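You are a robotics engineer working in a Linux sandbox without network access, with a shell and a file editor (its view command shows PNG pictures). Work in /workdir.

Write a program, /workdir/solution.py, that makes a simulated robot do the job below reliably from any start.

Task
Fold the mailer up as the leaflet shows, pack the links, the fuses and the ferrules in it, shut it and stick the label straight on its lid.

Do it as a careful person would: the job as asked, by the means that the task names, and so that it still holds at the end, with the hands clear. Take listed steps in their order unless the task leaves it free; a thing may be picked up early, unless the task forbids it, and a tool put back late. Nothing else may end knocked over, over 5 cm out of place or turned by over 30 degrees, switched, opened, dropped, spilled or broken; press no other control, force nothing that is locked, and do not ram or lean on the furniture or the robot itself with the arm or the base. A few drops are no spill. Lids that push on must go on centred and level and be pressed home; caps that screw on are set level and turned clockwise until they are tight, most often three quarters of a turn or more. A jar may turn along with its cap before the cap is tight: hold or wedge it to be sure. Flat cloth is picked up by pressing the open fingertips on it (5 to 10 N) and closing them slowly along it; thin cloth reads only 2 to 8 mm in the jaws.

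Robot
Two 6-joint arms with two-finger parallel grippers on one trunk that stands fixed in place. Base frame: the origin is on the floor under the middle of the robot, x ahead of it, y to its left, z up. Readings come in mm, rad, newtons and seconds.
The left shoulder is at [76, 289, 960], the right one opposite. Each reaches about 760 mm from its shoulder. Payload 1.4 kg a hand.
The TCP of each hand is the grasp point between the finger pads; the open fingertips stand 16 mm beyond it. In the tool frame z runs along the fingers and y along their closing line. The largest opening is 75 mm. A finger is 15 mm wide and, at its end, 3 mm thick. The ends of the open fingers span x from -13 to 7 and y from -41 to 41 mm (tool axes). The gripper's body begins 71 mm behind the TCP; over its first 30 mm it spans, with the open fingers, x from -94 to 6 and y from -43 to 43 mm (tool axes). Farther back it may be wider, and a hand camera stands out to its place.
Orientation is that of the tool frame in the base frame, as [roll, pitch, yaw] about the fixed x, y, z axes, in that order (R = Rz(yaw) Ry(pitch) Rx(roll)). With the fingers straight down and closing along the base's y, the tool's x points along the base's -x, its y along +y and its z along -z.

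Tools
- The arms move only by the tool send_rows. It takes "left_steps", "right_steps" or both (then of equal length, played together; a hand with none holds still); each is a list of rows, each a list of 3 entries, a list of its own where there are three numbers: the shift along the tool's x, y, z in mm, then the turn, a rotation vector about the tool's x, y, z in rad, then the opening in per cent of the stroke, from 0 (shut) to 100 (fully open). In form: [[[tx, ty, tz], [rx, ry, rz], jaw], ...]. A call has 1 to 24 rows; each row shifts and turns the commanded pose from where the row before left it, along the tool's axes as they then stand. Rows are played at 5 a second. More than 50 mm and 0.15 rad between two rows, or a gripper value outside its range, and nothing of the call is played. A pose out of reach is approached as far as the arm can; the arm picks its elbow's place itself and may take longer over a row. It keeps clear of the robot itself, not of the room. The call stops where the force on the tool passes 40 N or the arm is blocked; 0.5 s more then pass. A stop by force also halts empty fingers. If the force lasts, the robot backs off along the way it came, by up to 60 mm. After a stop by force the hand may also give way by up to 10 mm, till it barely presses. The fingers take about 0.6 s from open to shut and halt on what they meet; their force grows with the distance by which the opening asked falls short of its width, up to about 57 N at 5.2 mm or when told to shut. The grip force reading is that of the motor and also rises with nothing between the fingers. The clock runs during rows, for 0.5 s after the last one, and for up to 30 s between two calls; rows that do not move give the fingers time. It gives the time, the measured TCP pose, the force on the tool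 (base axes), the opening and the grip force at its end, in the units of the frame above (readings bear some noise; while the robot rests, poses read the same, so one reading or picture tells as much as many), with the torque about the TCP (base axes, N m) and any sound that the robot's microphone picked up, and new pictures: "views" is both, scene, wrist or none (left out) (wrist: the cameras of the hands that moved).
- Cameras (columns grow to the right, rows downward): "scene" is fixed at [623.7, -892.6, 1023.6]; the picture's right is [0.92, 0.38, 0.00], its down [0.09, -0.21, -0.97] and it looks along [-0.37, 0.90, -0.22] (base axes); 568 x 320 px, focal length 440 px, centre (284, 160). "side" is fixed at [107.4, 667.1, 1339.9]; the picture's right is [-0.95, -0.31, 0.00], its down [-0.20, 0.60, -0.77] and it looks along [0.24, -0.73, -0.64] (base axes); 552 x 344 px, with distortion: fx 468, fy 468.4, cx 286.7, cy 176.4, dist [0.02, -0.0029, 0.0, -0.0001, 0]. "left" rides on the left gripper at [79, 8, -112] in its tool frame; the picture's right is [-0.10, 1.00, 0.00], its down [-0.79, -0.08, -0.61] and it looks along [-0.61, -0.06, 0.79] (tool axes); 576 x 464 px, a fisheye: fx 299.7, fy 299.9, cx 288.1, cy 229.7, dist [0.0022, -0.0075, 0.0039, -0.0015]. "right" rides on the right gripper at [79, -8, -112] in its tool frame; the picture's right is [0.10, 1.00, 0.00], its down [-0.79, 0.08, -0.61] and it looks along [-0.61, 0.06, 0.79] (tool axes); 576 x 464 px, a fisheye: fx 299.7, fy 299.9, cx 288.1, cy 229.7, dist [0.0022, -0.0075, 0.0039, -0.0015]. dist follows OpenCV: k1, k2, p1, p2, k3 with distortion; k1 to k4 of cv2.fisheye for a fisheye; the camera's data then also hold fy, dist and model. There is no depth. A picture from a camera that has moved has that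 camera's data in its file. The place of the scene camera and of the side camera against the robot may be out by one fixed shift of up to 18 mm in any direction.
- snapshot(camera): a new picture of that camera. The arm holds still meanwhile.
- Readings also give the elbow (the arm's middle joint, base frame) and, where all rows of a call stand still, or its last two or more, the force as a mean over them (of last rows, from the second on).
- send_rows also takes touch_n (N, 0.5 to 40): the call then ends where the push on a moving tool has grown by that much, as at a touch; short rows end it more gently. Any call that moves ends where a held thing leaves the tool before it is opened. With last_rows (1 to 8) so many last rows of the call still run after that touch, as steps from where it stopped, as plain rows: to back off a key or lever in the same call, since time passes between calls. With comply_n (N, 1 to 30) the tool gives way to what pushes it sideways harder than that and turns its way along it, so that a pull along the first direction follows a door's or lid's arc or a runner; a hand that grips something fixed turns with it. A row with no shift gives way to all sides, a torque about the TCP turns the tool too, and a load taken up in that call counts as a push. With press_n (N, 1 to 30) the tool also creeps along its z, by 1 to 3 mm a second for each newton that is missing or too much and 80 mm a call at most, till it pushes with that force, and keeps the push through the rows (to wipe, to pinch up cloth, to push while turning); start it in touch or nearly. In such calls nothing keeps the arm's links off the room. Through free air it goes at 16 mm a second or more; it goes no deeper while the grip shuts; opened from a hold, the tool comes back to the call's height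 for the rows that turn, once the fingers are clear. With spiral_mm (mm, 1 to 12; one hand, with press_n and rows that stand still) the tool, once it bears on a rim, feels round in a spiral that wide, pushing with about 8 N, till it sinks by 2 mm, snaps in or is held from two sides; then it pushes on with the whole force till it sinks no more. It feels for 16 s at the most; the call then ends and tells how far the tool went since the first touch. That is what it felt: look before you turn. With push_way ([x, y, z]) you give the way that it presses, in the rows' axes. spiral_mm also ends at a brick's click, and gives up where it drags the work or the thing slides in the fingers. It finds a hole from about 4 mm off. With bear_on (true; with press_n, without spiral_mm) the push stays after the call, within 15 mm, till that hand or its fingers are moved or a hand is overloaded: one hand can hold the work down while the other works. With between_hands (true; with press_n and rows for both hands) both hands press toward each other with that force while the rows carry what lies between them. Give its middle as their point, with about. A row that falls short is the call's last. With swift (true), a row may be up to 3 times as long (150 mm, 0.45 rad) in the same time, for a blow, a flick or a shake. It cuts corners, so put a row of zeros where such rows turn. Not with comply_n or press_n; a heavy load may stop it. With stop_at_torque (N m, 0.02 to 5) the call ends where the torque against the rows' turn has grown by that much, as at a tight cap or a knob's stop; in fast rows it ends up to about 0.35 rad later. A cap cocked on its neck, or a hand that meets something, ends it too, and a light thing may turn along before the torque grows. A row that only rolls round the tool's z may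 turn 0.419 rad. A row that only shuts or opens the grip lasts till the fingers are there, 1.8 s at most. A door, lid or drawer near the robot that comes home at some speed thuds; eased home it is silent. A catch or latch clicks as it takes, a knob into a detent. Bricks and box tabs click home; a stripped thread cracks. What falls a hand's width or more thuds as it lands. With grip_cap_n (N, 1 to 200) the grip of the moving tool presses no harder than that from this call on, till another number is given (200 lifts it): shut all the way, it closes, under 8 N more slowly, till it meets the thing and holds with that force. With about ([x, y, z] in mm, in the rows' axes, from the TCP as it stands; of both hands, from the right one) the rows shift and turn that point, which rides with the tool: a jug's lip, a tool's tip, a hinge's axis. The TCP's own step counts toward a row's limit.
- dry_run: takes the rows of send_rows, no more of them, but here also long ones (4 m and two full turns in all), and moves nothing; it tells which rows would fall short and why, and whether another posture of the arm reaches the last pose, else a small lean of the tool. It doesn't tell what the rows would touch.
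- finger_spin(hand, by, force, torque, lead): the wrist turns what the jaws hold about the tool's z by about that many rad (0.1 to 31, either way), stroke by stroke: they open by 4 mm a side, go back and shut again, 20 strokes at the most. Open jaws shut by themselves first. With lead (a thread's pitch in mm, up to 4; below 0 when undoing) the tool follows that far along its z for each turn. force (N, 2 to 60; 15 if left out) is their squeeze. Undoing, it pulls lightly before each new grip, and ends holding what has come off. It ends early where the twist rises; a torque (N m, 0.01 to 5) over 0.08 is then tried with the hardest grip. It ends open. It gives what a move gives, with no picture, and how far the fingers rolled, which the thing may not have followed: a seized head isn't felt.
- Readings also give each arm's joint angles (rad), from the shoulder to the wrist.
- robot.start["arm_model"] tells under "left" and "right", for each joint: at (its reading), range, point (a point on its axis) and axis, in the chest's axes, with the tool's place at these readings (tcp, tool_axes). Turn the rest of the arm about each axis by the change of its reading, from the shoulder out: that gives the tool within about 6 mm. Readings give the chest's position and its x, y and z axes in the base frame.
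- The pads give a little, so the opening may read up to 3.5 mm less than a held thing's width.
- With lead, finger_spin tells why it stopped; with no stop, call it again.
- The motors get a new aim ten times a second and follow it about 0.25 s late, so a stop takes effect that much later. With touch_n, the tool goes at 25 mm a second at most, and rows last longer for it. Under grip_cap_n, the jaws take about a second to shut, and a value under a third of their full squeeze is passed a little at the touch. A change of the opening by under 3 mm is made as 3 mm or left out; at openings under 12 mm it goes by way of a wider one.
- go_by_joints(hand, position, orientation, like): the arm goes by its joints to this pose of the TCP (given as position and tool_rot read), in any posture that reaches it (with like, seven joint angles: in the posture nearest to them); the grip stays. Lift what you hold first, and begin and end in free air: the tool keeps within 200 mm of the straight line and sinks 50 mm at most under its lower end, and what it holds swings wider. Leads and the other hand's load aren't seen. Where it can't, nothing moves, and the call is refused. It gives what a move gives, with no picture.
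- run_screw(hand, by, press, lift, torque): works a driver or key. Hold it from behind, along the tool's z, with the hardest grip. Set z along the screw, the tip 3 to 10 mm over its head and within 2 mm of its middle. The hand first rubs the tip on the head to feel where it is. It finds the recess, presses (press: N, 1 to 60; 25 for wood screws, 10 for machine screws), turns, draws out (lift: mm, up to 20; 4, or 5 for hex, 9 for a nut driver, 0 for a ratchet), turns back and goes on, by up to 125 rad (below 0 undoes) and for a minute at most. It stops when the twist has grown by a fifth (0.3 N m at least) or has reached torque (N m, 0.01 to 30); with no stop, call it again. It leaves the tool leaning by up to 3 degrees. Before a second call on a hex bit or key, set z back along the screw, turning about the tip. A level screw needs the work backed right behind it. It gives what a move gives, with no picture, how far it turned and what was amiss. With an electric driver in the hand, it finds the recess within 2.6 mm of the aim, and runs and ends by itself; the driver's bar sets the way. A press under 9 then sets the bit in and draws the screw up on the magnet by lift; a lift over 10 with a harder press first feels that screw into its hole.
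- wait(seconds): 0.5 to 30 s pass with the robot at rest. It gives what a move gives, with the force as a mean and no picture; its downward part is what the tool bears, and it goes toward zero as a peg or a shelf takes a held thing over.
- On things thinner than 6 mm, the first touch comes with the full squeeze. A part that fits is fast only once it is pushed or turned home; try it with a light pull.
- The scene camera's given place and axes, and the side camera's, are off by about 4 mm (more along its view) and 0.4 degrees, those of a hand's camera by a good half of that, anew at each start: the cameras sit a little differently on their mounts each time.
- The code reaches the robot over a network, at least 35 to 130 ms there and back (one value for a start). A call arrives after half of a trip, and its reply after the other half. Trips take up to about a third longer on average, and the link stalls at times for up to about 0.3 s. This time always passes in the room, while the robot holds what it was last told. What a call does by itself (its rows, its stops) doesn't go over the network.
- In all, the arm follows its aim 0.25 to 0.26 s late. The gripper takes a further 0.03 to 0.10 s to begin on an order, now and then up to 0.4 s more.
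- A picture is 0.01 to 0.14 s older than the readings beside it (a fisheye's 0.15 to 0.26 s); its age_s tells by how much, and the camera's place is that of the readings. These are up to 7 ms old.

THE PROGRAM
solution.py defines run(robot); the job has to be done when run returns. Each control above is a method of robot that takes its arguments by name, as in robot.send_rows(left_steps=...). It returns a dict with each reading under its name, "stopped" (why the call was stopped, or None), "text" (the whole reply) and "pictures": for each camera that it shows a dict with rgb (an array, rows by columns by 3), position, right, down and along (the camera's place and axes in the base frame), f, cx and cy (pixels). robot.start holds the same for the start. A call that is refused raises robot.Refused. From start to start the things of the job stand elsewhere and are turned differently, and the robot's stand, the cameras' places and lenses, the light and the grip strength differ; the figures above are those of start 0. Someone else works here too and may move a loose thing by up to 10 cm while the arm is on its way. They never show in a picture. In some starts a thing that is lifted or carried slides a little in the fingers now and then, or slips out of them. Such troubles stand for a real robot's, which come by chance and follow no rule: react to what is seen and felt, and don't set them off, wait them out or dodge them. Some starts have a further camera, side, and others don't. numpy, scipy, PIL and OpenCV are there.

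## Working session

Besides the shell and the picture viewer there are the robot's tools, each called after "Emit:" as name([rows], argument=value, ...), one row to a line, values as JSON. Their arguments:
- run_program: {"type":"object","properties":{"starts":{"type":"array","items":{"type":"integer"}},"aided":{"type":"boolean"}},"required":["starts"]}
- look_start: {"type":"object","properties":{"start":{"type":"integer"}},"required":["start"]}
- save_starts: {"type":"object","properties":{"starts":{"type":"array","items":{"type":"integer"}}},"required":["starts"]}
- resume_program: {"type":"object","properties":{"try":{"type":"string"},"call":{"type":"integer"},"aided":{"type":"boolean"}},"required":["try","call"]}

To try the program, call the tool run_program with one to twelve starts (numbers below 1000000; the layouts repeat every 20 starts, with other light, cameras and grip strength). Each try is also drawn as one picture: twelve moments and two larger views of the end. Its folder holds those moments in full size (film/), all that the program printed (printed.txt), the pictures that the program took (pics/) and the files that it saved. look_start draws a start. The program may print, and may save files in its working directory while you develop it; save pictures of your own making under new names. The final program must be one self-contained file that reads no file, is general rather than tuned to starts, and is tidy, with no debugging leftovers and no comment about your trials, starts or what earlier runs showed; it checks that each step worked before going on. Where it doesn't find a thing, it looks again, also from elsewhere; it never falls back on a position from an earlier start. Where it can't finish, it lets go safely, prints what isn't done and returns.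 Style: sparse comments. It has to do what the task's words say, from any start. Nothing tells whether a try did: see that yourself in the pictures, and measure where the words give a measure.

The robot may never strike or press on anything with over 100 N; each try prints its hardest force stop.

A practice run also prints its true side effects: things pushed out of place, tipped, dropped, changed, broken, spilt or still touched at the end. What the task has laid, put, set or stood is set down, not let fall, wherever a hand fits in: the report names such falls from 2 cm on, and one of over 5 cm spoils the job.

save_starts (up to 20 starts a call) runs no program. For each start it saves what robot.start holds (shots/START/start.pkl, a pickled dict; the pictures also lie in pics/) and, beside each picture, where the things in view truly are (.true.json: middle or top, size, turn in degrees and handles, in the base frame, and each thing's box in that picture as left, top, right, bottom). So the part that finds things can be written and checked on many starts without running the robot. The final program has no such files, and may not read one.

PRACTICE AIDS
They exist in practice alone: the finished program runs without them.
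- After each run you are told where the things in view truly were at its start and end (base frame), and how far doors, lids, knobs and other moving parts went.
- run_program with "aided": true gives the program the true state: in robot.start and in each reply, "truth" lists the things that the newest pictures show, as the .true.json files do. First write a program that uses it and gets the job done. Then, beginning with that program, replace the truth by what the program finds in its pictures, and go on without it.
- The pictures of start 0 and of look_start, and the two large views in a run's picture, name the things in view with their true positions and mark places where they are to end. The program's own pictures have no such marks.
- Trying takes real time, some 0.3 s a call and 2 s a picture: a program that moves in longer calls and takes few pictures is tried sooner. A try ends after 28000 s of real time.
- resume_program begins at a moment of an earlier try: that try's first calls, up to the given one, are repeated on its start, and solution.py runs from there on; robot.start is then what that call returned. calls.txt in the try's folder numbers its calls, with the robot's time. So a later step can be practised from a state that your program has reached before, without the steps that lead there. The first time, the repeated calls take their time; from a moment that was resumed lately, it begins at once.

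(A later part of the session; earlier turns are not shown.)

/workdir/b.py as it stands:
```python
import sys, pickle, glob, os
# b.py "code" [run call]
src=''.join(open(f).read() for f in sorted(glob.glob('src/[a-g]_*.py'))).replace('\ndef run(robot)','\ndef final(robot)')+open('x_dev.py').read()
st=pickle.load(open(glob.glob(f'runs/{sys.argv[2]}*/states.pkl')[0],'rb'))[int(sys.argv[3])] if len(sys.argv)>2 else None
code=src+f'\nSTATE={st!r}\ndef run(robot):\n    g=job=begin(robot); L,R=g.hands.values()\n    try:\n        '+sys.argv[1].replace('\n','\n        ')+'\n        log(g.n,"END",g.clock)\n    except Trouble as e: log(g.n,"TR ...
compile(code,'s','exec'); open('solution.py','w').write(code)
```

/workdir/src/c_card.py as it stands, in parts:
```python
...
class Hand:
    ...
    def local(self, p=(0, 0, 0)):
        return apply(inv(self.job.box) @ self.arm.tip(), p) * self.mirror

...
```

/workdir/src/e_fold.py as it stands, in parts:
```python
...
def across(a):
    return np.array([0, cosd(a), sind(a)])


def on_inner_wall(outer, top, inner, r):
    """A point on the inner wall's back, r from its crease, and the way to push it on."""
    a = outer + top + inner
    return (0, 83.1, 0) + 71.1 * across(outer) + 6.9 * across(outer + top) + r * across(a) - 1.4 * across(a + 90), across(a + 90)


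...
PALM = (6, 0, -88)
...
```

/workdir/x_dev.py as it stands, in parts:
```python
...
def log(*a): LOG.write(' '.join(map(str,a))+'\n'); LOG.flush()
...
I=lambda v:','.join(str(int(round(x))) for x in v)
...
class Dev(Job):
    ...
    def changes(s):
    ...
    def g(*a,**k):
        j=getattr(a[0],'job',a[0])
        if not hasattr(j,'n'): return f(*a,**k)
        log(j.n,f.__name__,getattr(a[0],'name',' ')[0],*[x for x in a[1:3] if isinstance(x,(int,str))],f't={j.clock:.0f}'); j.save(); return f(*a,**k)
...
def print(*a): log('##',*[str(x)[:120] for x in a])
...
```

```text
truly, at the start (base frame, mm): mailer middle [377.0, -18.0, 721.0], turned -79.0 degrees; links middle [598.0, -155.0, 737.0], turned -5.0 degrees; mailer inside top [381.0, -17.0, 723.0], turned -79.0 degrees; fuses middle [591.0, -233.0, 737.0], turned -5.0 degrees; ferrules middle [584.0, -310.0, 737.0], turned -5.0 degrees; label middle [485.0, 410.0, 795.0], turned -91.0 degrees; mailer left front ear middle [273.0, 66.0, 721.0], turned to -0.0 degrees (shut 90.0, open 0.0); mailer left outer wall middle [354.0, 99.0, 721.0], turned to -0.0 degrees (shut 90.0, open 0.0); mailer left wall top middle [346.0, 137.0, 721.0], turned to -0.0 degrees (shut 90.0, open 0.0); mailer left inner wall middle [339.0, 174.0, 721.0], turned to -0.0 degrees (shut 90.0, open 0.0); mailer front wall middle [292.0, -35.0, 721.0], turned to 0.0 degrees (shut 90.0, open 0.0); mailer left back ear middle [441.0, 100.0, 721.0], turned to 0.0 degrees (shut 90.0, open 0.0); mailer back wall middle [463.0, -1.0, 721.0], turned to -0.0 degrees (shut 90.0, open 0.0); mailer right front ear middle [314.0, -135.0, 721.0], turned to -0.0 degrees (shut 90.0, open 0.0); mailer right outer wall middle [401.0, -135.0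, 721.0], turned to -0.0 degrees (shut 90.0, open 0.0); mailer left lid wing middle [526.0, 112.0, 721.0], turned to 0.0 degrees (shut 90.0, open 0.0)
truly, at the end (base frame, mm): mailer middle [378.0, -7.0, 721.0], turned -89.0 degrees; links middle [385.0, -10.0, 731.0], turned 1.0 degrees; mailer inside top [382.0, -7.0, 723.0], turned -89.0 degrees; fuses middle [385.0, -9.0, 747.0], turned 1.0 degrees; ferrules middle [386.0, -7.0, 763.0], turned 1.0 degrees; label middle [382.0, -28.0, 792.0], turned -84.0 degrees; mailer left wall top middle [377.0, 73.0, 792.0], turned to 94.4 degrees (shut 90.0, open 0.0); mailer right wall top middle [380.0, -87.0, 792.0], turned to 94.3 degrees (shut 90.0, open 0.0); mailer left outer wall middle [377.0, 77.0, 757.0], turned to 89.6 degrees (shut 90.0, open 0.0); mailer right outer wall middle [380.0, -90.0, 757.0], turned to 89.6 degrees (shut 90.0, open 0.0); mailer left front ear middle [348.0, 73.0, 756.0], turned to 89.5 degrees (shut 90.0, open 0.0); mailer right lid wing middle [382.0, -79.0, 764.0], turned to 89.2 degrees (shut 90.0, open 0.0); mailer right front ear middle [350.0, -88.0, 756.0], turned to 89.5 degrees (shut 90.0, open 0.0); mailer left lid wing middle [379.0, 65.0, 764.0], turned to 90.4 degrees (shut 90.0, open 0.0); mailer left inner wall middle [377.0, 69.0, 757.0], turned to 85.0 degrees (shut 90.0, open 0.0); mailer right inner wall middle [380.0, -83.0, 757.0], turned to 85.1 degrees (shut 90.0, open 0.0)
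truly, parts that move: mailer left front ear turns from 90 (shut) to 0 (open) degrees: -0 at the start, -46 to 169 on the way, 89.5 at the end; mailer left outer wall turns from 90 (shut) to 0 (open) degrees: -0 at the start, -0 to 90.4 on the way, 89.6 at the end; mailer left wall top turns from 90 (shut) to 0 (open) degrees: -0 at the start, -0.7 to 94.8 on the way, 94.4 at the end; mailer left inner wall turns from 90 (shut) to 0 (open) degrees: -0 at the start, -0 to 124.8 on the way, 85 at the end; mailer front wall turns from 90 (shut) to 0 (open) degrees: 0 at the start, 0 to 153.6 on the way, 89.3 at the end; mailer left back ear turns from 90 (shut) to 0 (open) degrees: 0 at the start, -52.4 to 161.9 on the way, 89.5 at the end; mailer back wall turns from 90 (shut) to 0 (open) degrees: -0 at the start, -1.7 to 155.4 on the way, 91.1 at the end; mailer right front ear turns from 90 (shut) to 0 (open) degrees: -0 at the start, -46 to 167 on the way, 89.5 at the end

start 75: the program ran to its end; ended at 515 s after 300 calls; force stops 0; side effects: mb box front is still touched; picture: runs/119_start75/film.png
truly, at the start (base frame, mm): mailer middle [354.0, -14.0, 721.0], turned -70.0 degrees; links middle [528.0, -247.0, 737.0], turned 12.0 degrees; mailer inside top [358.0, -13.0, 723.0], turned -70.0 degrees; fuses middle [544.0, -324.0, 737.0], turned 12.0 degrees; ferrules middle [560.0, -400.0, 737.0], turned 12.0 degrees; label middle [451.0, 272.0, 795.0], turned -90.0 degrees; mailer left front ear middle [239.0, 53.0, 721.0], turned to -0.0 degrees (shut 90.0, open 0.0); mailer left outer wall middle [313.0, 98.0, 721.0], turned to -0.0 degrees (shut 90.0, open 0.0); mailer left wall top middle [300.0, 134.0, 721.0], turned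 to -0.0 degrees (shut 90.0, open 0.0); mailer front wall middle [273.0, -44.0, 721.0], turned to 0.0 degrees (shut 90.0, open 0.0); mailer left inner wall middle [287.0, 170.0, 721.0], turned to -0.0 degrees (shut 90.0, open 0.0); mailer left back ear middle [399.0, 112.0, 721.0], turned to 0.0 degrees (shut 90.0, open 0.0); mailer back wall middle [436.0, 16.0, 721.0], turned to -0.0 degrees (shut 90.0, open 0.0); mailer right front ear middle [309.0, -140.0, 721.0], turned to -0.0 degrees (shut 90.0, open 0.0); mailer right outer wall middle [395.0, -126.0, 721.0], turned to -0.0 degrees (shut 90.0, open 0.0); mailer left lid wing middle [482.0, 137.0, 721.0], turned to 0.0 degrees (shut 90.0, open 0.0)
truly, at the end (base frame, mm): mailer middle [385.0, -56.0, 722.0], turned -91.0 degrees; links middle [505.0, -279.0, 737.0], turned 24.0 degrees; mailer inside top [389.0, -56.0, 723.0], turned -91.0 degrees; fuses middle [537.0, -350.0, 737.0], turned 24.0 degrees; ferrules middle [568.0, -421.0, 737.0], turned 24.0 degrees; label middle [451.0, 272.0, 795.0], turned -90.0 degrees; mailer front wall middle [333.0, -55.0, 757.0], turned to 90.6 degrees (shut 90.0, open 0.0); mailer left front ear middle [329.0, 47.0, 756.0], turned to -12.9 degrees (shut 90.0, open 0.0); mailer left outer wall middle [386.0, 63.0, 722.0], turned to 0.4 degrees (shut 90.0, open 0.0); mailer right lid wing middle [452.0, -154.0, 840.0], turned to 4.5 degrees (shut 90.0, open 0.0); mailer back wall middle [442.0, -56.0, 757.0], turned to 80.5 degrees (shut 90.0, open 0.0); mailer left back ear middle [442.0, 46.0, 755.0], turned to 3.0 degrees (shut 90.0, open 0.0); mailer right front ear middle [355.0, -132.0, 755.0], turned to 99.2 degrees (shut 90.0, open 0.0); mailer left wall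 top middle [386.0, 102.0, 722.0], turned to -0.1 degrees (shut 90.0, open 0.0); mailer lid middle [455.0, -56.0, 841.0], turned to 1.4 degrees (shut 90.0, open 0.0); mailer left lid wing middle [456.0, 42.0, 840.0], turned to 0.0 degrees (shut 90.0, open 0.0)
truly, parts that move: mailer left front ear turns from 90 (shut) to 0 (open) degrees: -0 at the start, -29.2 to -0 on the way, -12.9 at the end; mailer left outer wall turns from 90 (shut) to 0 (open) degrees: -0 at the start, -10.5 to 0.6 on the way, 0.4 at the end; mailer left wall top turns from 90 (shut) to 0 (open) degrees: -0 at the start, -0.1 to 0.7 on the way, -0.1 at the end; mailer front wall turns from 90 (shut) to 0 (open) degrees: 0 at the start, 0 to 149.1 on the way, 90.6 at the end; mailer left inner wall turns from 90 (shut) to 0 (open) degrees: -0 at the start, -0 to 1 on the way, 0 at the end; mailer left back ear turns from 90 (shut) to 0 (open) degrees: 0 at the start, -7.9 to 53.1 on the way, 3 at the end; mailer back wall turns from 90 (shut) to 0 (open) degrees: -0 at the start, -0.3 to 139.6 on the way, 80.5 at the end; mailer right front ear turns from 90 (shut) to 0 (open) degrees: -0 at the start, -29.2 to 167.2 on the way, 99.2 at the end

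start 76: the program ran to its end; ended at 852 s after 458 calls; force stops 0; side effects: none; picture: runs/119_start76/film.png
truly, at the start (base frame, mm): mailer middle [324.0, 10.0, 721.0], turned -87.0 degrees; links middle [565.0, -179.0, 737.0], turned -4.0 degrees; mailer inside top [328.0, 10.0, 723.0], turned -87.0 degrees; fuses middle [560.0, -257.0, 737.0], turned -4.0 degrees; ferrules middle [554.0, -334.0, 737.0], turned -4.0 degrees; label middle [441.0, 424.0, 795.0], turned -91.0 degrees; mailer left outer wall middle [318.0, 129.0, 721.0], turned to -0.0 degrees (shut 90.0, open 0.0); mailer left back ear middle [404.0, 117.0, 721.0], turned to 0.0 degrees (shut 90.0, open 0.0); mailer left wall top middle [316.0, 168.0, 721.0], turned to -0.0 degrees (shut 90.0, open 0.0); mailer left front ear middle [233.0, 109.0, 721.0], turned to -0.0 degrees (shut 90.0, open 0.0); mailer back wall middle [411.0, 15.0, 721.0], turned to -0.0 degrees (shut 90.0, open 0.0); mailer front wall middle [237.0, 6.0, 721.0], turned to 0.0 degrees (shut 90.0, open 0.0); mailer left inner wall middle [314.0, 206.0, 721.0], turned to -0.0 degrees (shut 90.0, open 0.0); mailer left lid wing middle [491.0, 117.0, 721.0], turned to 0.0 degrees (shut 90.0, open 0.0); mailer lid middle [496.0, 19.0, 721.0], turned to -0.0 degrees (shut 90.0, open 0.0); mailer right outer wall middle [330.0, -109.0, 721.0], turned to -0.0 degrees (shut 90.0, open 0.0)
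truly, at the end (base frame, mm): mailer middle [398.0, -16.0, 721.0], turned -90.0 degrees; links middle [406.0, -16.0, 731.0], turned 2.0 degrees; mailer inside top [402.0, -16.0, 723.0], turned -90.0 degrees; fuses middle [405.0, -15.0, 747.0], turned 1.0 degrees; ferrules middle [402.0, -15.0, 763.0], turned 1.0 degrees; label middle [395.0, -35.0, 792.0], turned -89.0 degrees; mailer right wall top middle [399.0, -96.0, 793.0], turned to 89.2 degrees (shut 90.0, open 0.0); mailer left wall top middle [398.0, 64.0, 792.0], turned to 94.2 degrees (shut 90.0, open 0.0); mailer left outer wall middle [397.0, 68.0, 757.0], turned to 89.6 degrees (shut 90.0, open 0.0); mailer right outer wall middle [399.0, -99.0, 757.0], turned to 89.6 degrees (shut 90.0, open 0.0); mailer left front ear middle [368.0, 64.0, 756.0], turned to 89.5 degrees (shut 90.0, open 0.0); mailer right front ear middle [370.0, -96.0, 756.0], turned to 89.5 degrees (shut 90.0, open 0.0); mailer right lid wing middle [401.0, -88.0, 764.0], turned to 89.2 degrees (shut 90.0, open 0.0); mailer left inner wall middle [398.0, 61.0, 757.0], turned to 85.2 degrees (shut 90.0, open 0.0); mailer right inner wall middle [399.0, -92.0, 758.0], turned to 90.2 degrees (shut 90.0, open 0.0); mailer left lid wing middle [400.0, 54.0, 764.0], turned to 95.6 degrees (shut 90.0, open 0.0)
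truly, parts that move: mailer left outer wall turns from 90 (shut) to 0 (open) degrees: -0 at the start, -0 to 90.3 on the way, 89.6 at the end; mailer left back ear turns from 90 (shut) to 0 (open) degrees: 0 at the start, -54.8 to 160.7 on the way, 89.5 at the end; mailer left wall top turns from 90 (shut) to 0 (open) degrees: -0 at the start, -0.5 to 94.9 on the way, 94.2 at the end; mailer left front ear turns from 90 (shut) to 0 (open) degrees: -0 at the start, -36.1 to 172 on the way, 89.5 at the end; mailer back wall turns from 90 (shut) to 0 (open) degrees: -0 at the start, -0.3 to 156.2 on the way, 91.1 at the end; mailer front wall turns from 90 (shut) to 0 (open) degrees: 0 at the start, 0 to 150.9 on the way, 89.3 at the end; mailer left inner wall turns from 90 (shut) to 0 (open) degrees: -0 at the start, -0 to 123.9 on the way, 85.2 at the end; mailer left lid wing turns from 90 (shut) to 0 (open) degrees: 0 at the start, 0 to 161.1 on the way, 95.6 at the end

start 78: the program ran to its end; ended at 544 s after 296 calls; force stops 0; side effects: mb box front is still touched; picture: runs/119_start78/film.png
truly, at the start (base frame, mm): mailer middle [373.0, -69.0, 721.0], turned -83.0 degrees; links middle [608.0, -224.0, 737.0], turned 0.0 degrees; mailer inside top [377.0, -69.0, 723.0], turned -83.0 degrees; fuses middle [608.0, -302.0, 737.0], turned 0.0 degrees; ferrules middle [608.0, -380.0, 737.0], turned 0.0 degrees; label middle [484.0, 376.0, 795.0], turned -91.0 degrees; mailer left front ear middle [276.0, 22.0, 721.0], turned to -0.0 degrees (shut 90.0, open 0.0); mailer left outer wall middle [359.0, 49.0, 721.0], turned to -0.0 degrees (shut 90.0, open 0.0); mailer left wall top middle [354.0, 87.0, 721.0], turned to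 -0.0 degrees (shut 90.0, open 0.0); mailer left inner wall middle [350.0, 125.0, 721.0], turned to -0.0 degrees (shut 90.0, open 0.0); mailer front wall middle [287.0, -80.0, 721.0], turned to 0.0 degrees (shut 90.0, open 0.0); mailer left back ear middle [446.0, 43.0, 721.0], turned to 0.0 degrees (shut 90.0, open 0.0); mailer back wall middle [460.0, -59.0, 721.0], turned to -0.0 degrees (shut 90.0, open 0.0); mailer right front ear middle [301.0, -182.0, 721.0], turned to -0.0 degrees (shut 90.0, open 0.0); mailer left lid wing middle [532.0, 49.0, 721.0], turned to 0.0 degrees (shut 90.0, open 0.0); mailer right inner wall middle [397.0, -264.0, 721.0], turned to -0.0 degrees (shut 90.0, open 0.0)
truly, at the end (base frame, mm): mailer middle [388.0, -3.0, 722.0], turned -89.0 degrees; links middle [608.0, -224.0, 737.0], turned 0.0 degrees; mailer inside top [392.0, -3.0, 723.0], turned -89.0 degrees; fuses middle [608.0, -302.0, 737.0], turned 0.0 degrees; ferrules middle [608.0, -380.0, 737.0], turned 0.0 degrees; label middle [484.0, 376.0, 795.0], turned -91.0 degrees; mailer front wall middle [337.0, -4.0, 757.0], turned to 90.3 degrees (shut 90.0, open 0.0); mailer left front ear middle [327.0, 97.0, 756.0], turned to -19.3 degrees (shut 90.0, open 0.0); mailer right wall top middle [391.0, -133.0, 778.0], turned to 40.5 degrees (shut 90.0, open 0.0); mailer right inner wall middle [390.0, -101.0, 793.0], turned to 71.1 degrees (shut 90.0, open 0.0); mailer left outer wall middle [385.0, 116.0, 722.0], turned to 0.0 degrees (shut 90.0, open 0.0); mailer back wall middle [441.0, -2.0, 757.0], turned to 87.1 degrees (shut 90.0, open 0.0); mailer right outer wall middle [390.0, -110.0, 748.0], turned to 48.5 degrees (shut 90.0, open 0.0); mailer right lid wing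 middle [448.0, -100.0, 841.0], turned to -2.7 degrees (shut 90.0, open 0.0); mailer right front ear middle [361.0, -84.0, 755.0], turned to 89.3 degrees (shut 90.0, open 0.0); mailer lid middle [445.0, -2.0, 842.0], turned to 0.8 degrees (shut 90.0, open 0.0)
truly, parts that move: mailer left front ear turns from 90 (shut) to 0 (open) degrees: -0 at the start, -43.4 to -0 on the way, -19.3 at the end; mailer left outer wall turns from 90 (shut) to 0 (open) degrees: -0 at the start, -0 to 0.3 on the way, 0 at the end; mailer left wall top turns from 90 (shut) to 0 (open) degrees: -0 at the start, -0.1 to 1.1 on the way, -0 at the end; mailer left inner wall turns from 90 (shut) to 0 (open) degrees: -0 at the start, -0 to 1.2 on the way, 0 at the end; mailer front wall turns from 90 (shut) to 0 (open) degrees: 0 at the start, 0 to 152.9 on the way, 90.3 at the end; mailer left back ear turns from 90 (shut) to 0 (open) degrees: 0 at the start, -52.4 to 44.3 on the way, -25.4 at the end; mailer back wall turns from 90 (shut) to 0 (open) degrees: -0 at the start, -0.7 to 155.4 on the way, 87.1 at the end; mailer right front ear turns from 90 (shut) to 0 (open) degrees: -0 at the start, -43.4 to 168.9 on the way, 89.3 at the end

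start 79: the program ran to its end; ended at 813 s after 454 calls; force stops 0; side effects: none; picture: runs/119_start79/film.png
truly, at the start (base frame, mm): mailer middle [256.0, 53.0, 721.0], turned -61.0 degrees; links middle [487.0, -166.0, 737.0], turned -3.0 degrees; mailer inside top [260.0, 55.0, 723.0], turned -61.0 degrees; fuses middle [483.0, -244.0, 737.0], turned -3.0 degrees; ferrules middle [480.0, -322.0, 737.0], turned -3.0 degrees; label middle [385.0, 390.0, 795.0], turned -89.0 degrees; mailer back wall middle [332.0, 95.0, 721.0], turned to -0.0 degrees (shut 90.0, open 0.0); mailer left back ear middle [281.0, 184.0, 721.0], turned to 0.0 degrees (shut 90.0, open 0.0); mailer lid middle [407.0, 136.0, 721.0], turned to -0.0 degrees (shut 90.0, open 0.0); mailer left lid wing middle [359.0, 222.0, 721.0], turned to 0.0 degrees (shut 90.0, open 0.0); mailer left outer wall middle [199.0, 157.0, 721.0], turned to -0.0 degrees (shut 90.0, open 0.0); mailer right back ear middle [381.0, 4.0, 721.0], turned to 0.0 degrees (shut 90.0, open 0.0); mailer left wall top middle [180.0, 191.0, 721.0], turned to -0.0 degrees (shut 90.0, open 0.0); mailer right lid wing middle [454.0, 50.0, 721.0], turned to 0.0 degrees (shut 90.0, open 0.0); mailer front wall middle [180.0, 11.0, 721.0], turned to 0.0 degrees (shut 90.0, open 0.0); mailer tuck flap middle [478.0, 176.0, 721.0], turned to 0.0 degrees (shut 90.0, open 0.0)
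truly, at the end (base frame, mm): mailer middle [388.0, -4.0, 721.0], turned -89.0 degrees; links middle [393.0, -5.0, 731.0], turned 1.0 degrees; mailer inside top [392.0, -4.0, 723.0], turned -89.0 degrees; fuses middle [396.0, -4.0, 747.0], turned 3.0 degrees; ferrules middle [391.0, -4.0, 763.0], turned 1.0 degrees; label middle [385.0, -24.0, 792.0], turned -88.0 degrees; mailer right wall top middle [389.0, -84.0, 792.0], turned to 94.3 degrees (shut 90.0, open 0.0); mailer left wall top middle [387.0, 76.0, 792.0], turned to 93.7 degrees (shut 90.0, open 0.0); mailer right outer wall middle [389.0, -88.0, 757.0], turned to 89.6 degrees (shut 90.0, open 0.0); mailer left outer wall middle [387.0, 79.0, 757.0], turned to 89.6 degrees (shut 90.0, open 0.0); mailer right front ear middle [360.0, -85.0, 756.0], turned to 89.5 degrees (shut 90.0, open 0.0); mailer left front ear middle [358.0, 76.0, 756.0], turned to 89.5 degrees (shut 90.0, open 0.0); mailer left lid wing middle [389.0, 68.0, 764.0], turned to 89.2 degrees (shut 90.0, open 0.0); mailer right lid wing middle [391.0, -74.0, 764.0], turned to 93.9 degrees (shut 90.0, open 0.0); mailer right inner wall middle [389.0, -80.0, 757.0], turned to 85.1 degrees (shut 90.0, open 0.0); mailer left inner wall middle [387.0, 72.0, 757.0], turned to 85.7 degrees (shut 90.0, open 0.0)
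truly, parts that move: mailer back wall turns from 90 (shut) to 0 (open) degrees: -0 at the start, -1.4 to 154.8 on the way, 91.1 at the end; mailer left back ear turns from 90 (shut) to 0 (open) degrees: 0 at the start, -51.9 to 165.3 on the way, 89.5 at the end; mailer lid turns from 90 (shut) to 0 (open) degrees: -0 at the start, -11.2 to 91.5 on the way, 91.5 at the end; mailer left lid wing turns from 90 (shut) to 0 (open) degrees: 0 at the start, -0.6 to 148 on the way, 89.2 at the end; mailer left outer wall turns from 90 (shut) to 0 (open) degrees: -0 at the start, -0 to 90.4 on the way, 89.6 at the end; mailer right back ear turns from 90 (shut) to 0 (open) degrees: 0 at the start, -52 to 163.3 on the way, 89.5 at the end; mailer left wall top turns from 90 (shut) to 0 (open) degrees: -0 at the start, -0.7 to 93.9 on the way, 93.7 at the end; mailer right lid wing turns from 90 (shut) to 0 (open) degrees: 0 at the start, -2.2 to 160.2 on the way, 93.9 at the end

start 64: the program ran to its end; ended at 840 s after 437 calls; force stops 0; side effects: none; picture: runs/119_start64/film.png
truly, at the start (base frame, mm): mailer middle [412.0, 105.0, 721.0], turned -65.0 degrees; links middle [583.0, -169.0, 737.0], turned -5.0 degrees; mailer inside top [416.0, 107.0, 723.0], turned -65.0 degrees; fuses middle [576.0, -246.0, 737.0], turned -5.0 degrees; ferrules middle [569.0, -324.0, 737.0], turned -5.0 degrees; label middle [474.0, 367.0, 795.0], turned -89.0 degrees; mailer left outer wall middle [362.0, 214.0, 721.0], turned to -0.0 degrees (shut 90.0, open 0.0); mailer front wall middle [333.0, 69.0, 721.0], turned to 0.0 degrees (shut 90.0, open 0.0); mailer left front ear middle [291.0, 163.0, 721.0], turned to -0.0 degrees (shut 90.0,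 open 0.0); mailer left wall top middle [346.0, 249.0, 721.0], turned to -0.0 degrees (shut 90.0, open 0.0); mailer back wall middle [491.0, 142.0, 721.0], turned to -0.0 degrees (shut 90.0, open 0.0); mailer left back ear middle [447.0, 234.0, 721.0], turned to 0.0 degrees (shut 90.0, open 0.0); mailer left inner wall middle [330.0, 283.0, 721.0], turned to -0.0 degrees (shut 90.0, open 0.0); mailer right front ear middle [377.0, -24.0, 721.0], turned to -0.0 degrees (shut 90.0, open 0.0); mailer right outer wall middle [462.0, -3.0, 721.0], turned to -0.0 degrees (shut 90.0, open 0.0); mailer right back ear middle [533.0, 48.0, 721.0], turned to 0.0 degrees (shut 90.0, open 0.0)
truly, at the end (base frame, mm): mailer middle [392.0, -1.0, 721.0], turned -88.0 degrees; links middle [397.0, -1.0, 731.0], turned 3.0 degrees; mailer inside top [396.0, 0.0, 723.0], turned -88.0 degrees; fuses middle [399.0, 0.0, 747.0], turned 3.0 degrees; ferrules middle [397.0, 1.0, 763.0], turned 3.0 degrees; label middle [391.0, -20.0, 792.0], turned -87.0 degrees; mailer right wall top middle [394.0, -81.0, 792.0], turned to 93.8 degrees (shut 90.0, open 0.0); mailer left wall top middle [389.0, 80.0, 792.0], turned to 92.7 degrees (shut 90.0, open 0.0); mailer right outer wall middle [394.0, -84.0, 757.0], turned to 89.6 degrees (shut 90.0, open 0.0); mailer left outer wall middle [389.0, 83.0, 757.0], turned to 89.6 degrees (shut 90.0, open 0.0); mailer right front ear middle [365.0, -82.0, 756.0], turned to 89.5 degrees (shut 90.0, open 0.0); mailer right lid wing middle [396.0, -71.0, 764.0], turned to 94.1 degrees (shut 90.0, open 0.0); mailer right inner wall middle [394.0, -77.0, 757.0], turned to 85.6 degrees (shut 90.0, open 0.0); mailer left lid wing middle [391.0, 72.0, 764.0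], turned to 89.6 degrees (shut 90.0, open 0.0); mailer left front ear middle [360.0, 79.0, 756.0], turned to 89.5 degrees (shut 90.0, open 0.0); mailer left inner wall middle [389.0, 76.0, 758.0], turned to 86.7 degrees (shut 90.0, open 0.0)
truly, parts that move: mailer left outer wall turns from 90 (shut) to 0 (open) degrees: -0 at the start, -0 to 90.4 on the way, 89.6 at the end; mailer front wall turns from 90 (shut) to 0 (open) degrees: 0 at the start, 0 to 152 on the way, 89.3 at the end; mailer left front ear turns from 90 (shut) to 0 (open) degrees: -0 at the start, -40 to 169.5 on the way, 89.5 at the end; mailer left wall top turns from 90 (shut) to 0 (open) degrees: -0 at the start, -0.8 to 93.1 on the way, 92.7 at the end; mailer back wall turns from 90 (shut) to 0 (open) degrees: -0 at the start, -1.1 to 155.5 on the way, 91.1 at the end; mailer left back ear turns from 90 (shut) to 0 (open) degrees: 0 at the start, -53.2 to 162 on the way, 89.5 at the end; mailer left inner wall turns from 90 (shut) to 0 (open) degrees: -0 at the start, -0 to 123.8 on the way, 86.7 at the end; mailer right front ear turns from 90 (shut) to 0 (open) degrees: -0 at the start, -40 to 165.6 on the way, 89.5 at the end
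```

```bash
cd /workdir; for s in 71 72 78; do echo == $s; sed -n '/trim_back_wall/,$p' runs/119_start$s/log.txt | tr -s ' ' | cut -c1-220 | head -32; done
```

```text
== 71
147 trim_back_wall r t=280
 152 look back=90 | e-2,8,0 back-0(150)
 158 look back=84 | e-3,9,0 back-1(143)
 164 look back=89 | e-2,8,0 back-0(135)
166 stand_side r t=312
 174 look box381,5,0,0 front=91 Rinner=23 | e-4,6,1 Rinner-1(25)
 180 look Router=89 Rtop=9 Rinner=42 | e-3,6,1 Router-0(42) Rinner-0(13)
181 roll_side r t=337
183 latch_side r t=346
 ! 184 stopped in row 1 (right hand): the held thing left the tool; the commanded pose is now the measured one
 ! 188 stopped in row 17 (right hand): the held thing left the tool; the commanded pose is now the measured one
## Trying again: the right tab did not click home
197 withdraw l t=391
200 withdraw r t=399
 208 look box384,4,0,0 RfrontE=89 RbackE=89 Router=52 Rtop=42 Rinner=71 | e-2,9,1 FIT0.25 RfrontE+2(7) RbackE-3(18)? Router+66(11) Rtop-32 Rinner-11(0)
209 grip_front_wall l t=409
 212 look | e-3,8,1 FIT0.26 Rtop-32 Rinner-12
215 slide l t=420
 218 look box383,-4,-2,0 back=86 | e-3,8,2 FIT0.24 Rtop-32
221 fold_ear r 1 True t=428
221 fold_ear r -1 False t=428
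221 trim_back_wall r t=428
222 stand_side r t=431
 230 look | e-4,6,1 FIT0.23 Router+66 Rtop-32 Rinner+15(5)
## Trying again: the right inner wall stands at 87 degrees
231 withdraw l t=445
233 withdraw r t=454
 241 look | e-1,7,1 RfrontE+33(4) RbackE+32(2)? Router+1(23) Rtop-32 Rinner+31(25)
242 grip_front_wall l t=463
 245 look | e-3,7,1 Rtop-32 Rinner+30
248 slide l t=474
250 fold_ear r 1 True t=477
== 72
143 trim_back_wall r t=271
 148 look back=88 | e-6,-1,-1 back+0(130)
150 stand_side r t=286
 158 look Rinner=23 | e-7,-2,0 Rinner+0(30)
 164 look Router=85 Rtop=10 Rinner=47 | e-7,-1,0 Router-1(53) Rinner+1(11)
165 roll_side r t=311
 ! 167 stopped in row 15 (right hand): the held thing left the tool; the commanded pose is now the measured one
169 latch_side r t=323
 ! 172 stopped in row 3 (right hand): the held thing left the tool; the commanded pose is now the measured one
 ! 176 stopped in row 4 (right hand): the held thing left the tool; the commanded pose is now the measured one
## Trying again: the right tab did not click home
182 withdraw l t=367
185 withdraw r t=376
 193 look RfrontE=89 RbackE=89 Router=51 Rtop=41 Rinner=72 | e-4,1,0 RfrontE+10(12) RbackE+3(11)? Router+39(1) Rtop-31 Rinner+38(12)
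194 grip_front_wall l t=385
 197 look | e-5,-1,0 Rtop-31 Rinner+38
200 slide l t=396
202 fold_ear r 1 True t=400
202 fold_ear r -1 False t=400
202 trim_back_wall r t=400
203 stand_side r t=402
 211 look | e-7,-6,0 RfrontE+10 Router+38 Rtop-31 Rinner+6(4)
## Trying again: the right inner wall stands at 78 degrees
212 withdraw l t=416
214 withdraw r t=424
 222 look | e-3,-3,-1 RfrontE+13(8) RbackE-3(8)? Router+24(36) Rtop-31 Rinner+7(1)
223 grip_front_wall l t=433
 226 look | e-4,-2,0 Rtop-31 Rinner+10
229 slide l t=444
231 fold_ear r 1 True t=447
231 fold_ear r -1 False t=447
231 trim_back_wall r t=447
== 78
140 trim_back_wall r t=264
 145 look back=90 | e-4,7,1 back-1(147) RfrontE-7
 151 look back=85 Rwing=-3 | e-3,8,1 back-0(144)
153 stand_side r t=287
 161 look Rinner=25 | e-4,7,1 Rinner+1(32)
 167 look Router=84 Rtop=11 Rinner=51 | e-4,7,1 Router-1(50) Rinner-1(12)
168 roll_side r t=312
170 latch_side r t=320
 ! 171 stopped in row 7 (right hand): the held thing left the tool; the commanded pose is now the measured one
 ! 175 stopped in row 9 (right hand): the held thing left the tool; the commanded pose is now the measured one
## Trying again: the right tab did not click home
184 withdraw l t=365
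187 withdraw r t=373
 195 look front=85 RfrontE=89 RbackE=88 Router=51 Rtop=40 Rinner=71 | e-1,7,1 FIT0.23 RfrontE+7(11) RbackE-2(19)? Router+66(21) Rtop-30 Rinner-13(3) 4s
196 grip_front_wall l t=383
 199 look | e-2,7,1 FIT0.25 Rtop-30 Rinner-13
202 slide l t=395
204 fold_ear r 1 True t=399
204 fold_ear r -1 False t=399
204 trim_back_wall r t=399
205 stand_side r t=401
 213 look box386,-3,1,0 front=90 | e-3,3,1 FIT0.26 RfrontE+6 Router+66 Rtop-30 Rinner-23(1)
 219 look | e-4,6,0 RfrontE+6 Router+4(15) Rtop-30 Rinner+29(14)
## Trying again: the right outer wall stands at 56 degrees
220 withdraw l t=425
222 withdraw r t=433
 230 look Router=48 | e-2,6,0 RfrontE+10(5) RbackE-4(8)? Router+1(66) Rtop-30 Rinner+29(23)
231 grip_front_wall l t=443
 234 look | e-4,7,1 Rtop-30 Rinner+29
237 slide l t=454
239 fold_ear r 1 True t=457
239 fold_ear r -1 False t=457
```

```bash
cd /workdir; grep -A2 -h roll_side runs/11[369]*/log.txt | grep -v '^--' | cut -c1-34 | tr -s ' ' | paste - - - | awk '{print}' | head -50; python3 b.py "g.fix=0; stepwise(g); roll_side(R)" 119_start71 181
```

```text
174 roll_side r t=308	 ! 176 stopped in row 16 (right h	178 latch_side r t=318
231 roll_side l t=432	 ! 233 stopped in row 17 (left ha	235 latch_side l t=444
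165 roll_side r t=304	 ! 167 stopped in row 17 (right h	169 latch_side r t=316
222 roll_side l t=432	224 latch_side l t=440	 ! 225 stopped in row 1 (left han
171 roll_side r t=313	 ! 173 stopped in row 17 (right h	175 latch_side r t=325
224 roll_side l t=434	 ! 226 stopped in row 15 (left ha	228 latch_side l t=446
169 roll_side r t=310	 ! 171 stopped in row 17 (right h	173 latch_side r t=322
227 roll_side l t=436	229 latch_side l t=444	 ! 230 stopped in row 3 (left han
169 roll_side r t=308	 ! 171 stopped in row 12 (right h	 ! 173 stopped in row 4 (right ha
229 roll_side l t=436	231 latch_side l t=444	 ! 232 heard: click
162 roll_side r t=296	 ! 164 stopped in row 16 (right h	166 latch_side r t=307
228 roll_side l t=446	 ! 230 stopped in row 15 (left ha	232 latch_side l t=457
161 roll_side r t=296	 ! 163 stopped in row 17 (right h	165 latch_side r t=309
225 roll_side l t=436	227 latch_side l t=444	 ! 229 heard: click
173 roll_side r t=312	 ! 175 stopped in row 15 (right h	177 latch_side r t=324
231 roll_side l t=435	233 latch_side l t=443	 ! 234 stopped in row 3 (left han
177 roll_side r t=323	 ! 179 stopped in row 15 (right h	181 latch_side r t=335
235 roll_side l t=449	 ! 237 stopped in row 15 (left ha	239 latch_side l t=460
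173 roll_side r t=316	 ! 175 stopped in row 16 (right h	177 latch_side r t=327
231 roll_side l t=438	 ! 233 stopped in row 15 (left ha	235 latch_side l t=450
166 roll_side r t=322	 ! 168 stopped in row 17 (right h	170 latch_side r t=334
225 roll_side l t=453	 ! 227 stopped in row 17 (left ha	229 latch_side l t=464
174 roll_side r t=335	 ! 176 stopped in row 16 (right h	178 latch_side r t=347
237 roll_side l t=477	 ! 239 stopped in row 12 (left ha	 ! 241 stopped in row 6 (left han
177 roll_side r t=322	 ! 179 stopped in row 16 (right h	181 latch_side r t=333
231 roll_side l t=440	 ! 233 stopped in row 16 (left ha	235 latch_side l t=452
181 roll_side r t=337	183 latch_side r t=346	 ! 184 stopped in row 1 (right ha
165 roll_side r t=311	 ! 167 stopped in row 15 (right h	169 latch_side r t=323
182 roll_side r t=339	184 latch_side r t=347	 ! 185 stopped in row 5 (right ha
241 roll_side l t=465	 ! 243 stopped in row 17 (left ha	245 latch_side l t=477
162 roll_side r t=315	 ! 164 stopped in row 17 (right h	166 latch_side r t=327
222 roll_side l t=456	 ! 224 stopped in row 15 (left ha	226 latch_side l t=468
169 roll_side r t=319	 ! 171 stopped in row 12 (right h	 ! 173 stopped in row 5 (right ha
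226 roll_side l t=445	 ! 228 stopped in row 17 (left ha	230 latch_side l t=457
168 roll_side r t=312	170 latch_side r t=320	 ! 171 stopped in row 7 (right ha
182 roll_side r t=328	 ! 184 stopped in row 12 (right h	186 latch_side r t=340
241 roll_side l t=451	 ! 243 stopped in row 12 (left ha	245 latch_side l t=462
```

Emit:
resume_program(try="119_start71", call=181, aided=true)

```text
start 71: the program ran to its end; ended at 363 s after 19 calls; force stops 0; side effects: mb box front is still touched; mb box right side is still touched; mb box right inner is still touched; mb box right roll is still touched; picture: runs/120_start71/film.png
truly, at the start (base frame, mm): mailer middle [290.0, -90.0, 721.0], turned -73.0 degrees; links middle [505.0, -209.0, 737.0], turned -1.0 degrees; mailer inside top [294.0, -89.0, 723.0], turned -73.0 degrees; fuses middle [503.0, -286.0, 737.0], turned -1.0 degrees; ferrules middle [501.0, -364.0, 737.0], turned -1.0 degrees; label middle [378.0, 376.0, 795.0], turned -90.0 degrees; mailer left wall top middle [245.0, 61.0, 721.0], turned to -0.0 degrees (shut 90.0, open 0.0); mailer left outer wall middle [256.0, 24.0, 721.0], turned to -0.0 degrees (shut 90.0, open 0.0); mailer left inner wall middle [234.0, 97.0, 721.0], turned to -0.0 degrees (shut 90.0, open 0.0); mailer left back ear middle [343.0, 33.0, 721.0], turned to 0.0 degrees (shut 90.0, open 0.0); mailer left front ear middle [179.0, -17.0, 721.0], turned to -0.0 degrees (shut 90.0, open 0.0); mailer right wall top middle [336.0, -242.0, 721.0], turned to -0.0 degrees (shut 90.0, open 0.0); mailer right outer wall middle [324.0, -204.0, 721.0], turned to -0.0 degrees (shut 90.0, open 0.0); mailer right inner wall middle [347.0, -278.0, 721.0], turned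 to -0.0 degrees (shut 90.0, open 0.0); mailer right back ear middle [402.0, -164.0, 721.0], turned to 0.0 degrees (shut 90.0, open 0.0); mailer left lid wing middle [426.0, 53.0, 721.0], turned to 0.0 degrees (shut 90.0, open 0.0)
truly, at the end (base frame, mm): mailer middle [381.0, 3.0, 721.0], turned -90.0 degrees; links middle [505.0, -209.0, 737.0], turned -1.0 degrees; mailer inside top [385.0, 3.0, 723.0], turned -90.0 degrees; fuses middle [503.0, -286.0, 737.0], turned -1.0 degrees; ferrules middle [501.0, -364.0, 737.0], turned -1.0 degrees; label middle [378.0, 376.0, 795.0], turned -90.0 degrees; mailer right outer wall middle [380.0, -80.0, 757.0], turned to 90.3 degrees (shut 90.0, open 0.0); mailer right inner wall middle [380.0, -71.0, 762.0], turned to 121.7 degrees (shut 90.0, open 0.0); mailer right back ear middle [410.0, -77.0, 756.0], turned to 90.1 degrees (shut 90.0, open 0.0); mailer right front ear middle [352.0, -76.0, 755.0], turned to 90.2 degrees (shut 90.0, open 0.0); mailer right wall top middle [380.0, -77.0, 795.0], turned to 52.5 degrees (shut 90.0, open 0.0); mailer front wall middle [330.0, 3.0, 757.0], turned to 91.2 degrees (shut 90.0, open 0.0); mailer left front ear middle [325.0, 105.0, 756.0], turned to -14.6 degrees (shut 90.0, open 0.0); mailer back wall middle [433.0, 3.0, 757.0], turned to 88.6 degrees (shut 90.0, open 0.0); mailer right lid wing middle [437.0, -95.0, 842.0], turned to -4.2 degrees (shut 90.0, open 0.0); mailer left outer wall middle [381.0, 122.0, 722.0], turned to 0.3 degrees (shut 90.0, open 0.0)
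truly, parts that move: mailer left wall top turns from 90 (shut) to 0 (open) degrees: -0 at the start, -0.1 to 1.2 on the way, -0.1 at the end; mailer left outer wall turns from 90 (shut) to 0 (open) degrees: -0 at the start, -0 to 0.5 on the way, 0.3 at the end; mailer left inner wall turns from 90 (shut) to 0 (open) degrees: -0 at the start, -0 to 1.2 on the way, 0 at the end; mailer left back ear turns from 90 (shut) to 0 (open) degrees: 0 at the start, -43.4 to 53.2 on the way, -13.3 at the end; mailer left front ear turns from 90 (shut) to 0 (open) degrees: -0 at the start, -32.7 to -0 on the way, -14.6 at the end; mailer right wall top turns from 90 (shut) to 0 (open) degrees: -0 at the start, -0.7 to 52.5 on the way, 52.5 at the end; mailer right outer wall turns from 90 (shut) to 0 (open) degrees: -0 at the start, -2.4 to 90.6 on the way, 90.3 at the end; mailer right inner wall turns from 90 (shut) to 0 (open) degrees: -0 at the start, -0 to 139.8 on the way, 121.7 at the end
```

```bash
cd /workdir; cat runs/120_start71/log.txt | tr -s ' '; cat src/c_card.py; python3 -c "
import cv2,numpy as np,glob
F=sorted(glob.glob('runs/120_start71/pics/*_right.png')); print(len(F))
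ims=[cv2.resize(cv2.imread(f)[0:330,100:480],None,fx=1.1,fy=1.1,interpolation=2) for f in F[-12:]]
cv2.imwrite('v/a.png',np.vstack([np.hstack(ims[i:i+4]) for i in (0,4,8)]))
"
```

```text
181 roll_side r t=337
 182 roll_side r e-7,-5,-4 F-3,-4,2 w0 Rtop=13 Rinner=57
 183 roll_side r e-5,-9,-1 F1,2,1 w15 
 184 roll_side r e-5,-9,0 F2,2,1 w30 
 185 roll_side r e-5,-10,1 F2,2,0 w45 
 186 roll_side r e-4,-10,1 F1,3,0 w60 
 187 roll_side r e-3,-12,1 F2,2,0 w75 
 188 roll_side r e-5,-5,0 F1,1,1 w75 Rinner=67
 189 roll_side r e-9,3,-4 F0,-4,5 w50 Rinner=78
 190 roll_side r e-7,3,-5 F-2,-3,3 w47 Rinner=95
 191 roll_side r e-5,3,-5 F-2,-3,1 w42 Rtop=10 Rinner=118
 192 roll_side r e-5,3,-4 F-2,-1,2 w30 RfrontE=93 RbackE=92 Rinner=140
 ! 193 stopped in row 2 (right hand): the held thing left the tool; the commanded pose is now the measured one
 195 roll_side r e-5,3,-1 F-2,0,5 w19 RfrontE=90 Rtop=35 Rinner=130
 ! 196 stopped in row 3 (right hand): the held thing left the tool; the commanded pose is now the measured one
 198 roll_side r e-2,-1,0 F-5,-4,10 w14 Rtop=50 Rinner=124
 199 roll_side r e-2,2,2 F-5,-4,14 w14 Rtop=52
 200 roll_side r e-2,2,2 F-5,-5,14 w14 
200 END 362.7


# -------------------------------------------------------------- the mailer
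# Its frame lies in the middle of the bottom: u toward the lid, v to the left. Lengths are mm, angles degrees.

TABLE = 720.0
HALF_CARD = 1.4


class Panel(NamedTuple):
    parent: str
    hinge: tuple
    axis: tuple
    outline: list


def rect(u0, u1, v0, v1):
    return [(u0, v0), (u1, v0), (u1, v1), (u0, v1)]


def mailer_panels():
    ear = [(54.5, 79.9), (57, 127), (104, 127), (119, 103), (120.5, 79.9)]
    wing = [(125.5, 72), (127, 85), (131, 95), (142, 111), (155, 124), (167, 134), (194, 134), (216, 72)]
    inner = [(-48.3, 161.1), (48.3, 161.1), (45.5, 230), (-45.5, 230)]
    tuck = [(222.4, 68), (268, 66.5), (281, 61), (287, 47)]
    panels = {
        'bottom': Panel('', (0, 0), (0, 0), rect(-51.5, 51.5, -83.1, 83.1)),
        'front wall': Panel('bottom', (-51.5, 0), (0, 1), rect(-122.4, -51.5, -79.9, 79.9)),
        'back wall': Panel('bottom', (51.5, 0), (0, -1), rect(51.5, 122.4, -79.9, 79.9)),
        'lid': Panel('back wall', (122.4, 0), (0, -1), rect(122.4, 222.4, -72, 72)),
        'tuck flap': Panel('lid', (222.4, 0), (0, -1), tuck + [(u, -v) for u, v in reversed(tuck)])}
    for hand, s in SIDE.items():
        for name, parent, hinge, outline in (
                ('front ear', 'front wall', 79.9, [(-u, v) for u, v in ear]),
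                ('back ear', 'back wall', 79.9, ear),
                ('lid wing', 'lid', 72, wing),
                ('outer wall', 'bottom', 83.1, rect(-52.8, 52.8, 83.1, 154.2)),
                ('wall top', hand + ' outer wall', 154.2, rect(-48.5, 48.5, 154.2, 161.1)),
                ('inner wall', hand + ' wall top', 161.1, inner)):
            panels[f'{hand} {name}'] = Panel(parent, (0, s * hinge), (s, 0), [(u, s * v) for u, v in outline])
    return panels


PANELS = mailer_panels()


def panel_frames(angles):
    """Where each panel's flat coordinates lie in the mailer's frame."""
    frames = {'': np.eye(4)}
    for name, panel in PANELS.items():
        turn = screw(np.r_[panel.hinge, 0.0], np.r_[panel.axis, 0.0], math.radians(angles.get(name, 0)))
        frames[name] = frames[panel.parent] @ turn
    return frames


def forth(a):
    """Straight up at 0, toward the front at 90."""
    return np.array([-sind(a), 0, cosd(a)])


class Hand:
    """One arm's moves in the mailer's frame, mirrored so that v points to that arm's side."""

    def __init__(self, job, name):
        self.job, self.name = job, name
        self.arm = job.arms[name]
        self.mirror = np.array([1, SIDE[name], 1])
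        self.keeps = False

    @property
    def other(self):
        return self.job.hands[OTHER[self.name]]

    @property
    def aim(self):
        return self.arm.aim

    def vector(self, p):
        return self.job.box[:3, :3] @ (self.mirror * p)

    def local(self, p=(0, 0, 0)):
        return apply(inv(self.job.box) @ self.arm.tip(), p) * self.mirror

    def place(self, way):
        return apply(inv(self.job.box), way.T[:3, 3]) * self.mirror

    def way(self, p, back=0, out=0, cam=180, jaw=0, pad=0, force=(0, 0, 0), step=25):
        """Tips at p, the hand leaning back and outward, its camera toward cam; pad 1 or -1 puts one finger at p."""
        m = self.mirror
        R = axes(-m * (-tand(back), tand(out), 1), m * (cosd(cam), sind(cam), 0))
        across = R[:, 1] * np.sign(R[:, 1] @ (m * (-1, 1, 0)))
        return Way(self.job.box @ pose(m * p - pad * jaw / 2 * across, R), jaw, np.r_[self.vector(force), 0, 0, 0], step)

    def shifted(self, way, shift, step=20):
        return way.moved(self.vector(shift), step)

    def turned(self, way, point, axis, angle):
        box, m = self.job.box, self.mirror
        turn = screw(m * np.array(point, float), m * np.array(axis) * m[1], math.radians(angle))
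        return way.but(T=box @ turn @ inv(box) @ way.T)

    def flap(self, hinge, toward, along=0, **usual):
        """Ways at angle a, radius r and height n about a crease, pushing round it and pressing toward it."""
        flat_way = np.r_[toward, 0.0]

        def at(a, r, n=0, push=0, press=0, along=along, **changes):
            radial, ahead = flat_way * cosd(a) + UP * sind(a), UP * cosd(a) - flat_way * sind(a)
            p = np.r_[hinge, 0.0] + radial * r + ahead * n + along * abs(flat_way[[1, 0, 2]])
            return self.way(p, force=ahead * push - radial * press, **{**usual, **changes})
        return at

    def move(self, *ways, **options):
        self.job.move({self.name: list(ways)}, **options)

    def reach(self, *ways, **options):
        self.move(*ways, free=True, **options)

    def approach(self, *ways, **options):
        self.reach(*ways, **options)
        self.job.look()
17
```

View /workdir/v/a.png

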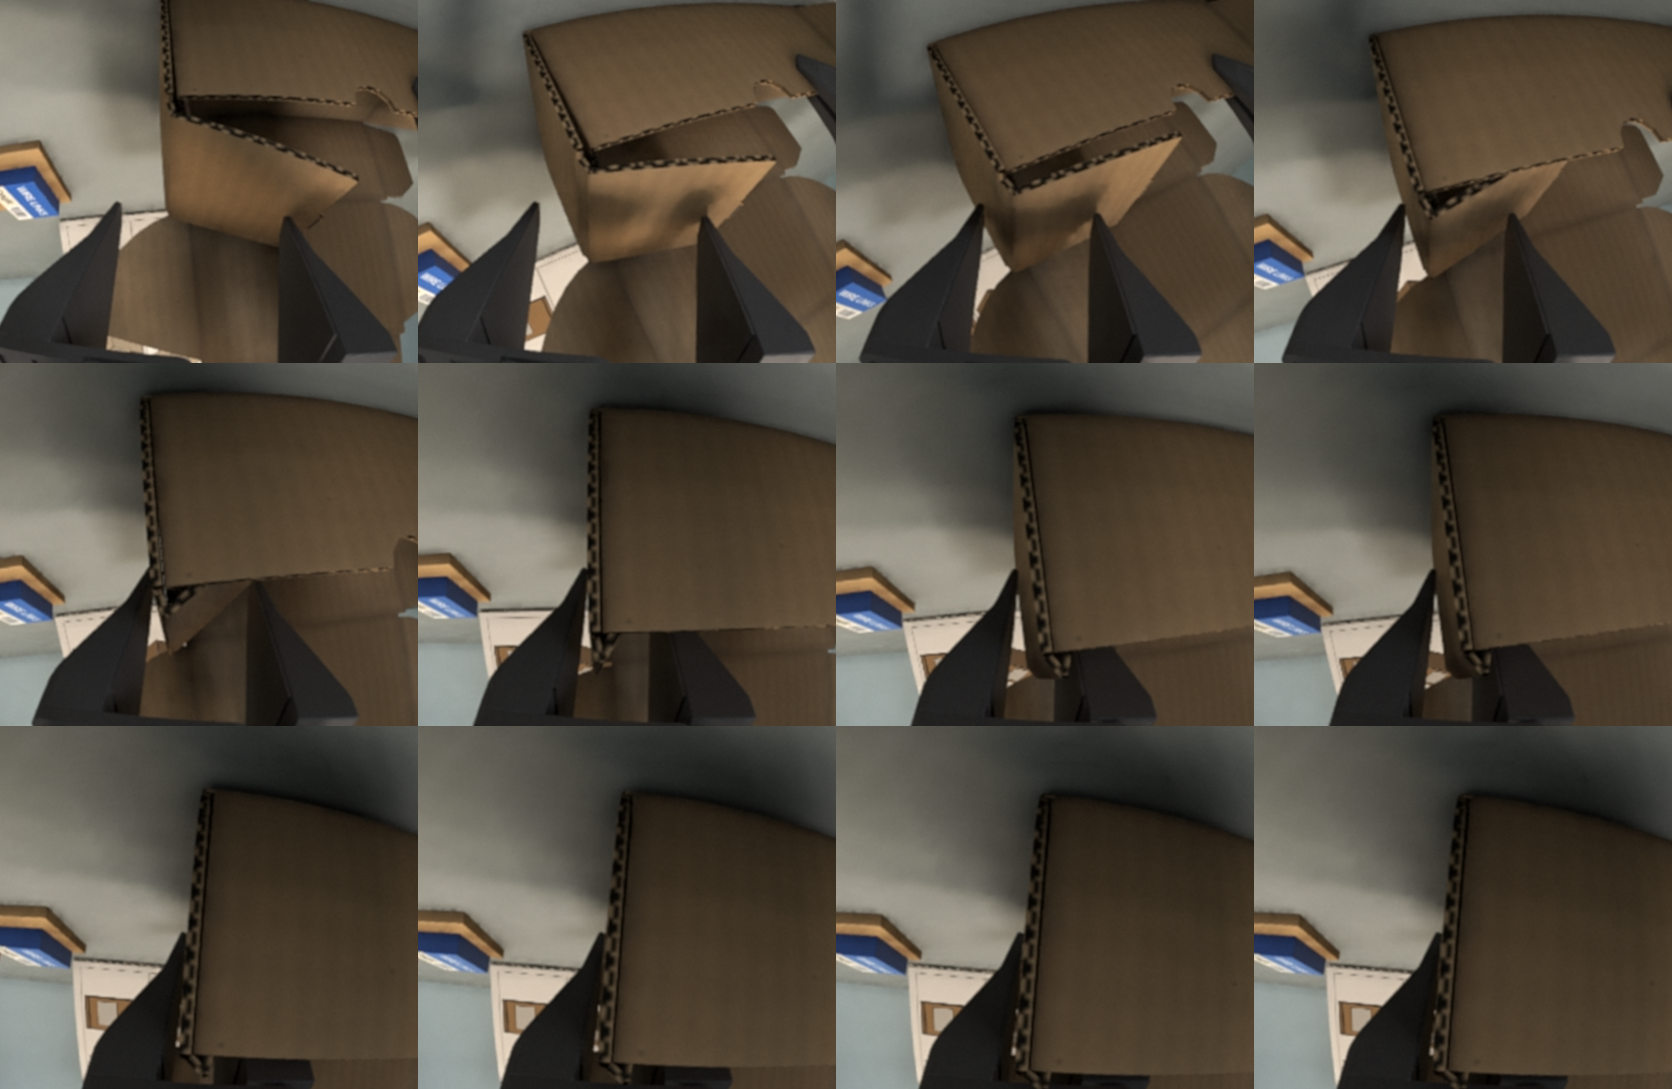

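```bash
cd /workdir; cat >> x_dev.py <<'E'
def tabtrace(g,hand,every=2):
    "latch sweeps in short calls, with the tab's true place"
    g.film='scene' if hand.name==RIGHT else 'both'; old=g.move
    def move(paths,*a,**k):
        if g.depth: return old(paths,*a,**k)
        (h,W),=paths.items()
        for i in range(0,len(W),every):
            old({h:W[i:i+every]},*a,**k)
            o,t,n=[g.true[f'mailer {h} {p}']['now'] for p in ('outer wall','wall top','inner wall')]; p=on_inner_wall(o,t,n,69)[0]+1.4*across(o+t+n+90)
            log(g.n,f'o{o:.1f} t{t:.0f} i{n:.0f} foot v{p[1]:.1f} z{p[2]:.1f} tip',I(hand.local()),'palm',I(hand.local(PALM)),f'w{hand.arm.width:.1f} F',I(hand.arm.force),g.changes().split(' R')[0][:20])
    g.move=move
E
python3 b.py "g.fix=0; tabtrace(g,R,3); latch_side(R)" 119_start71 183
```

```text
(no output)
```

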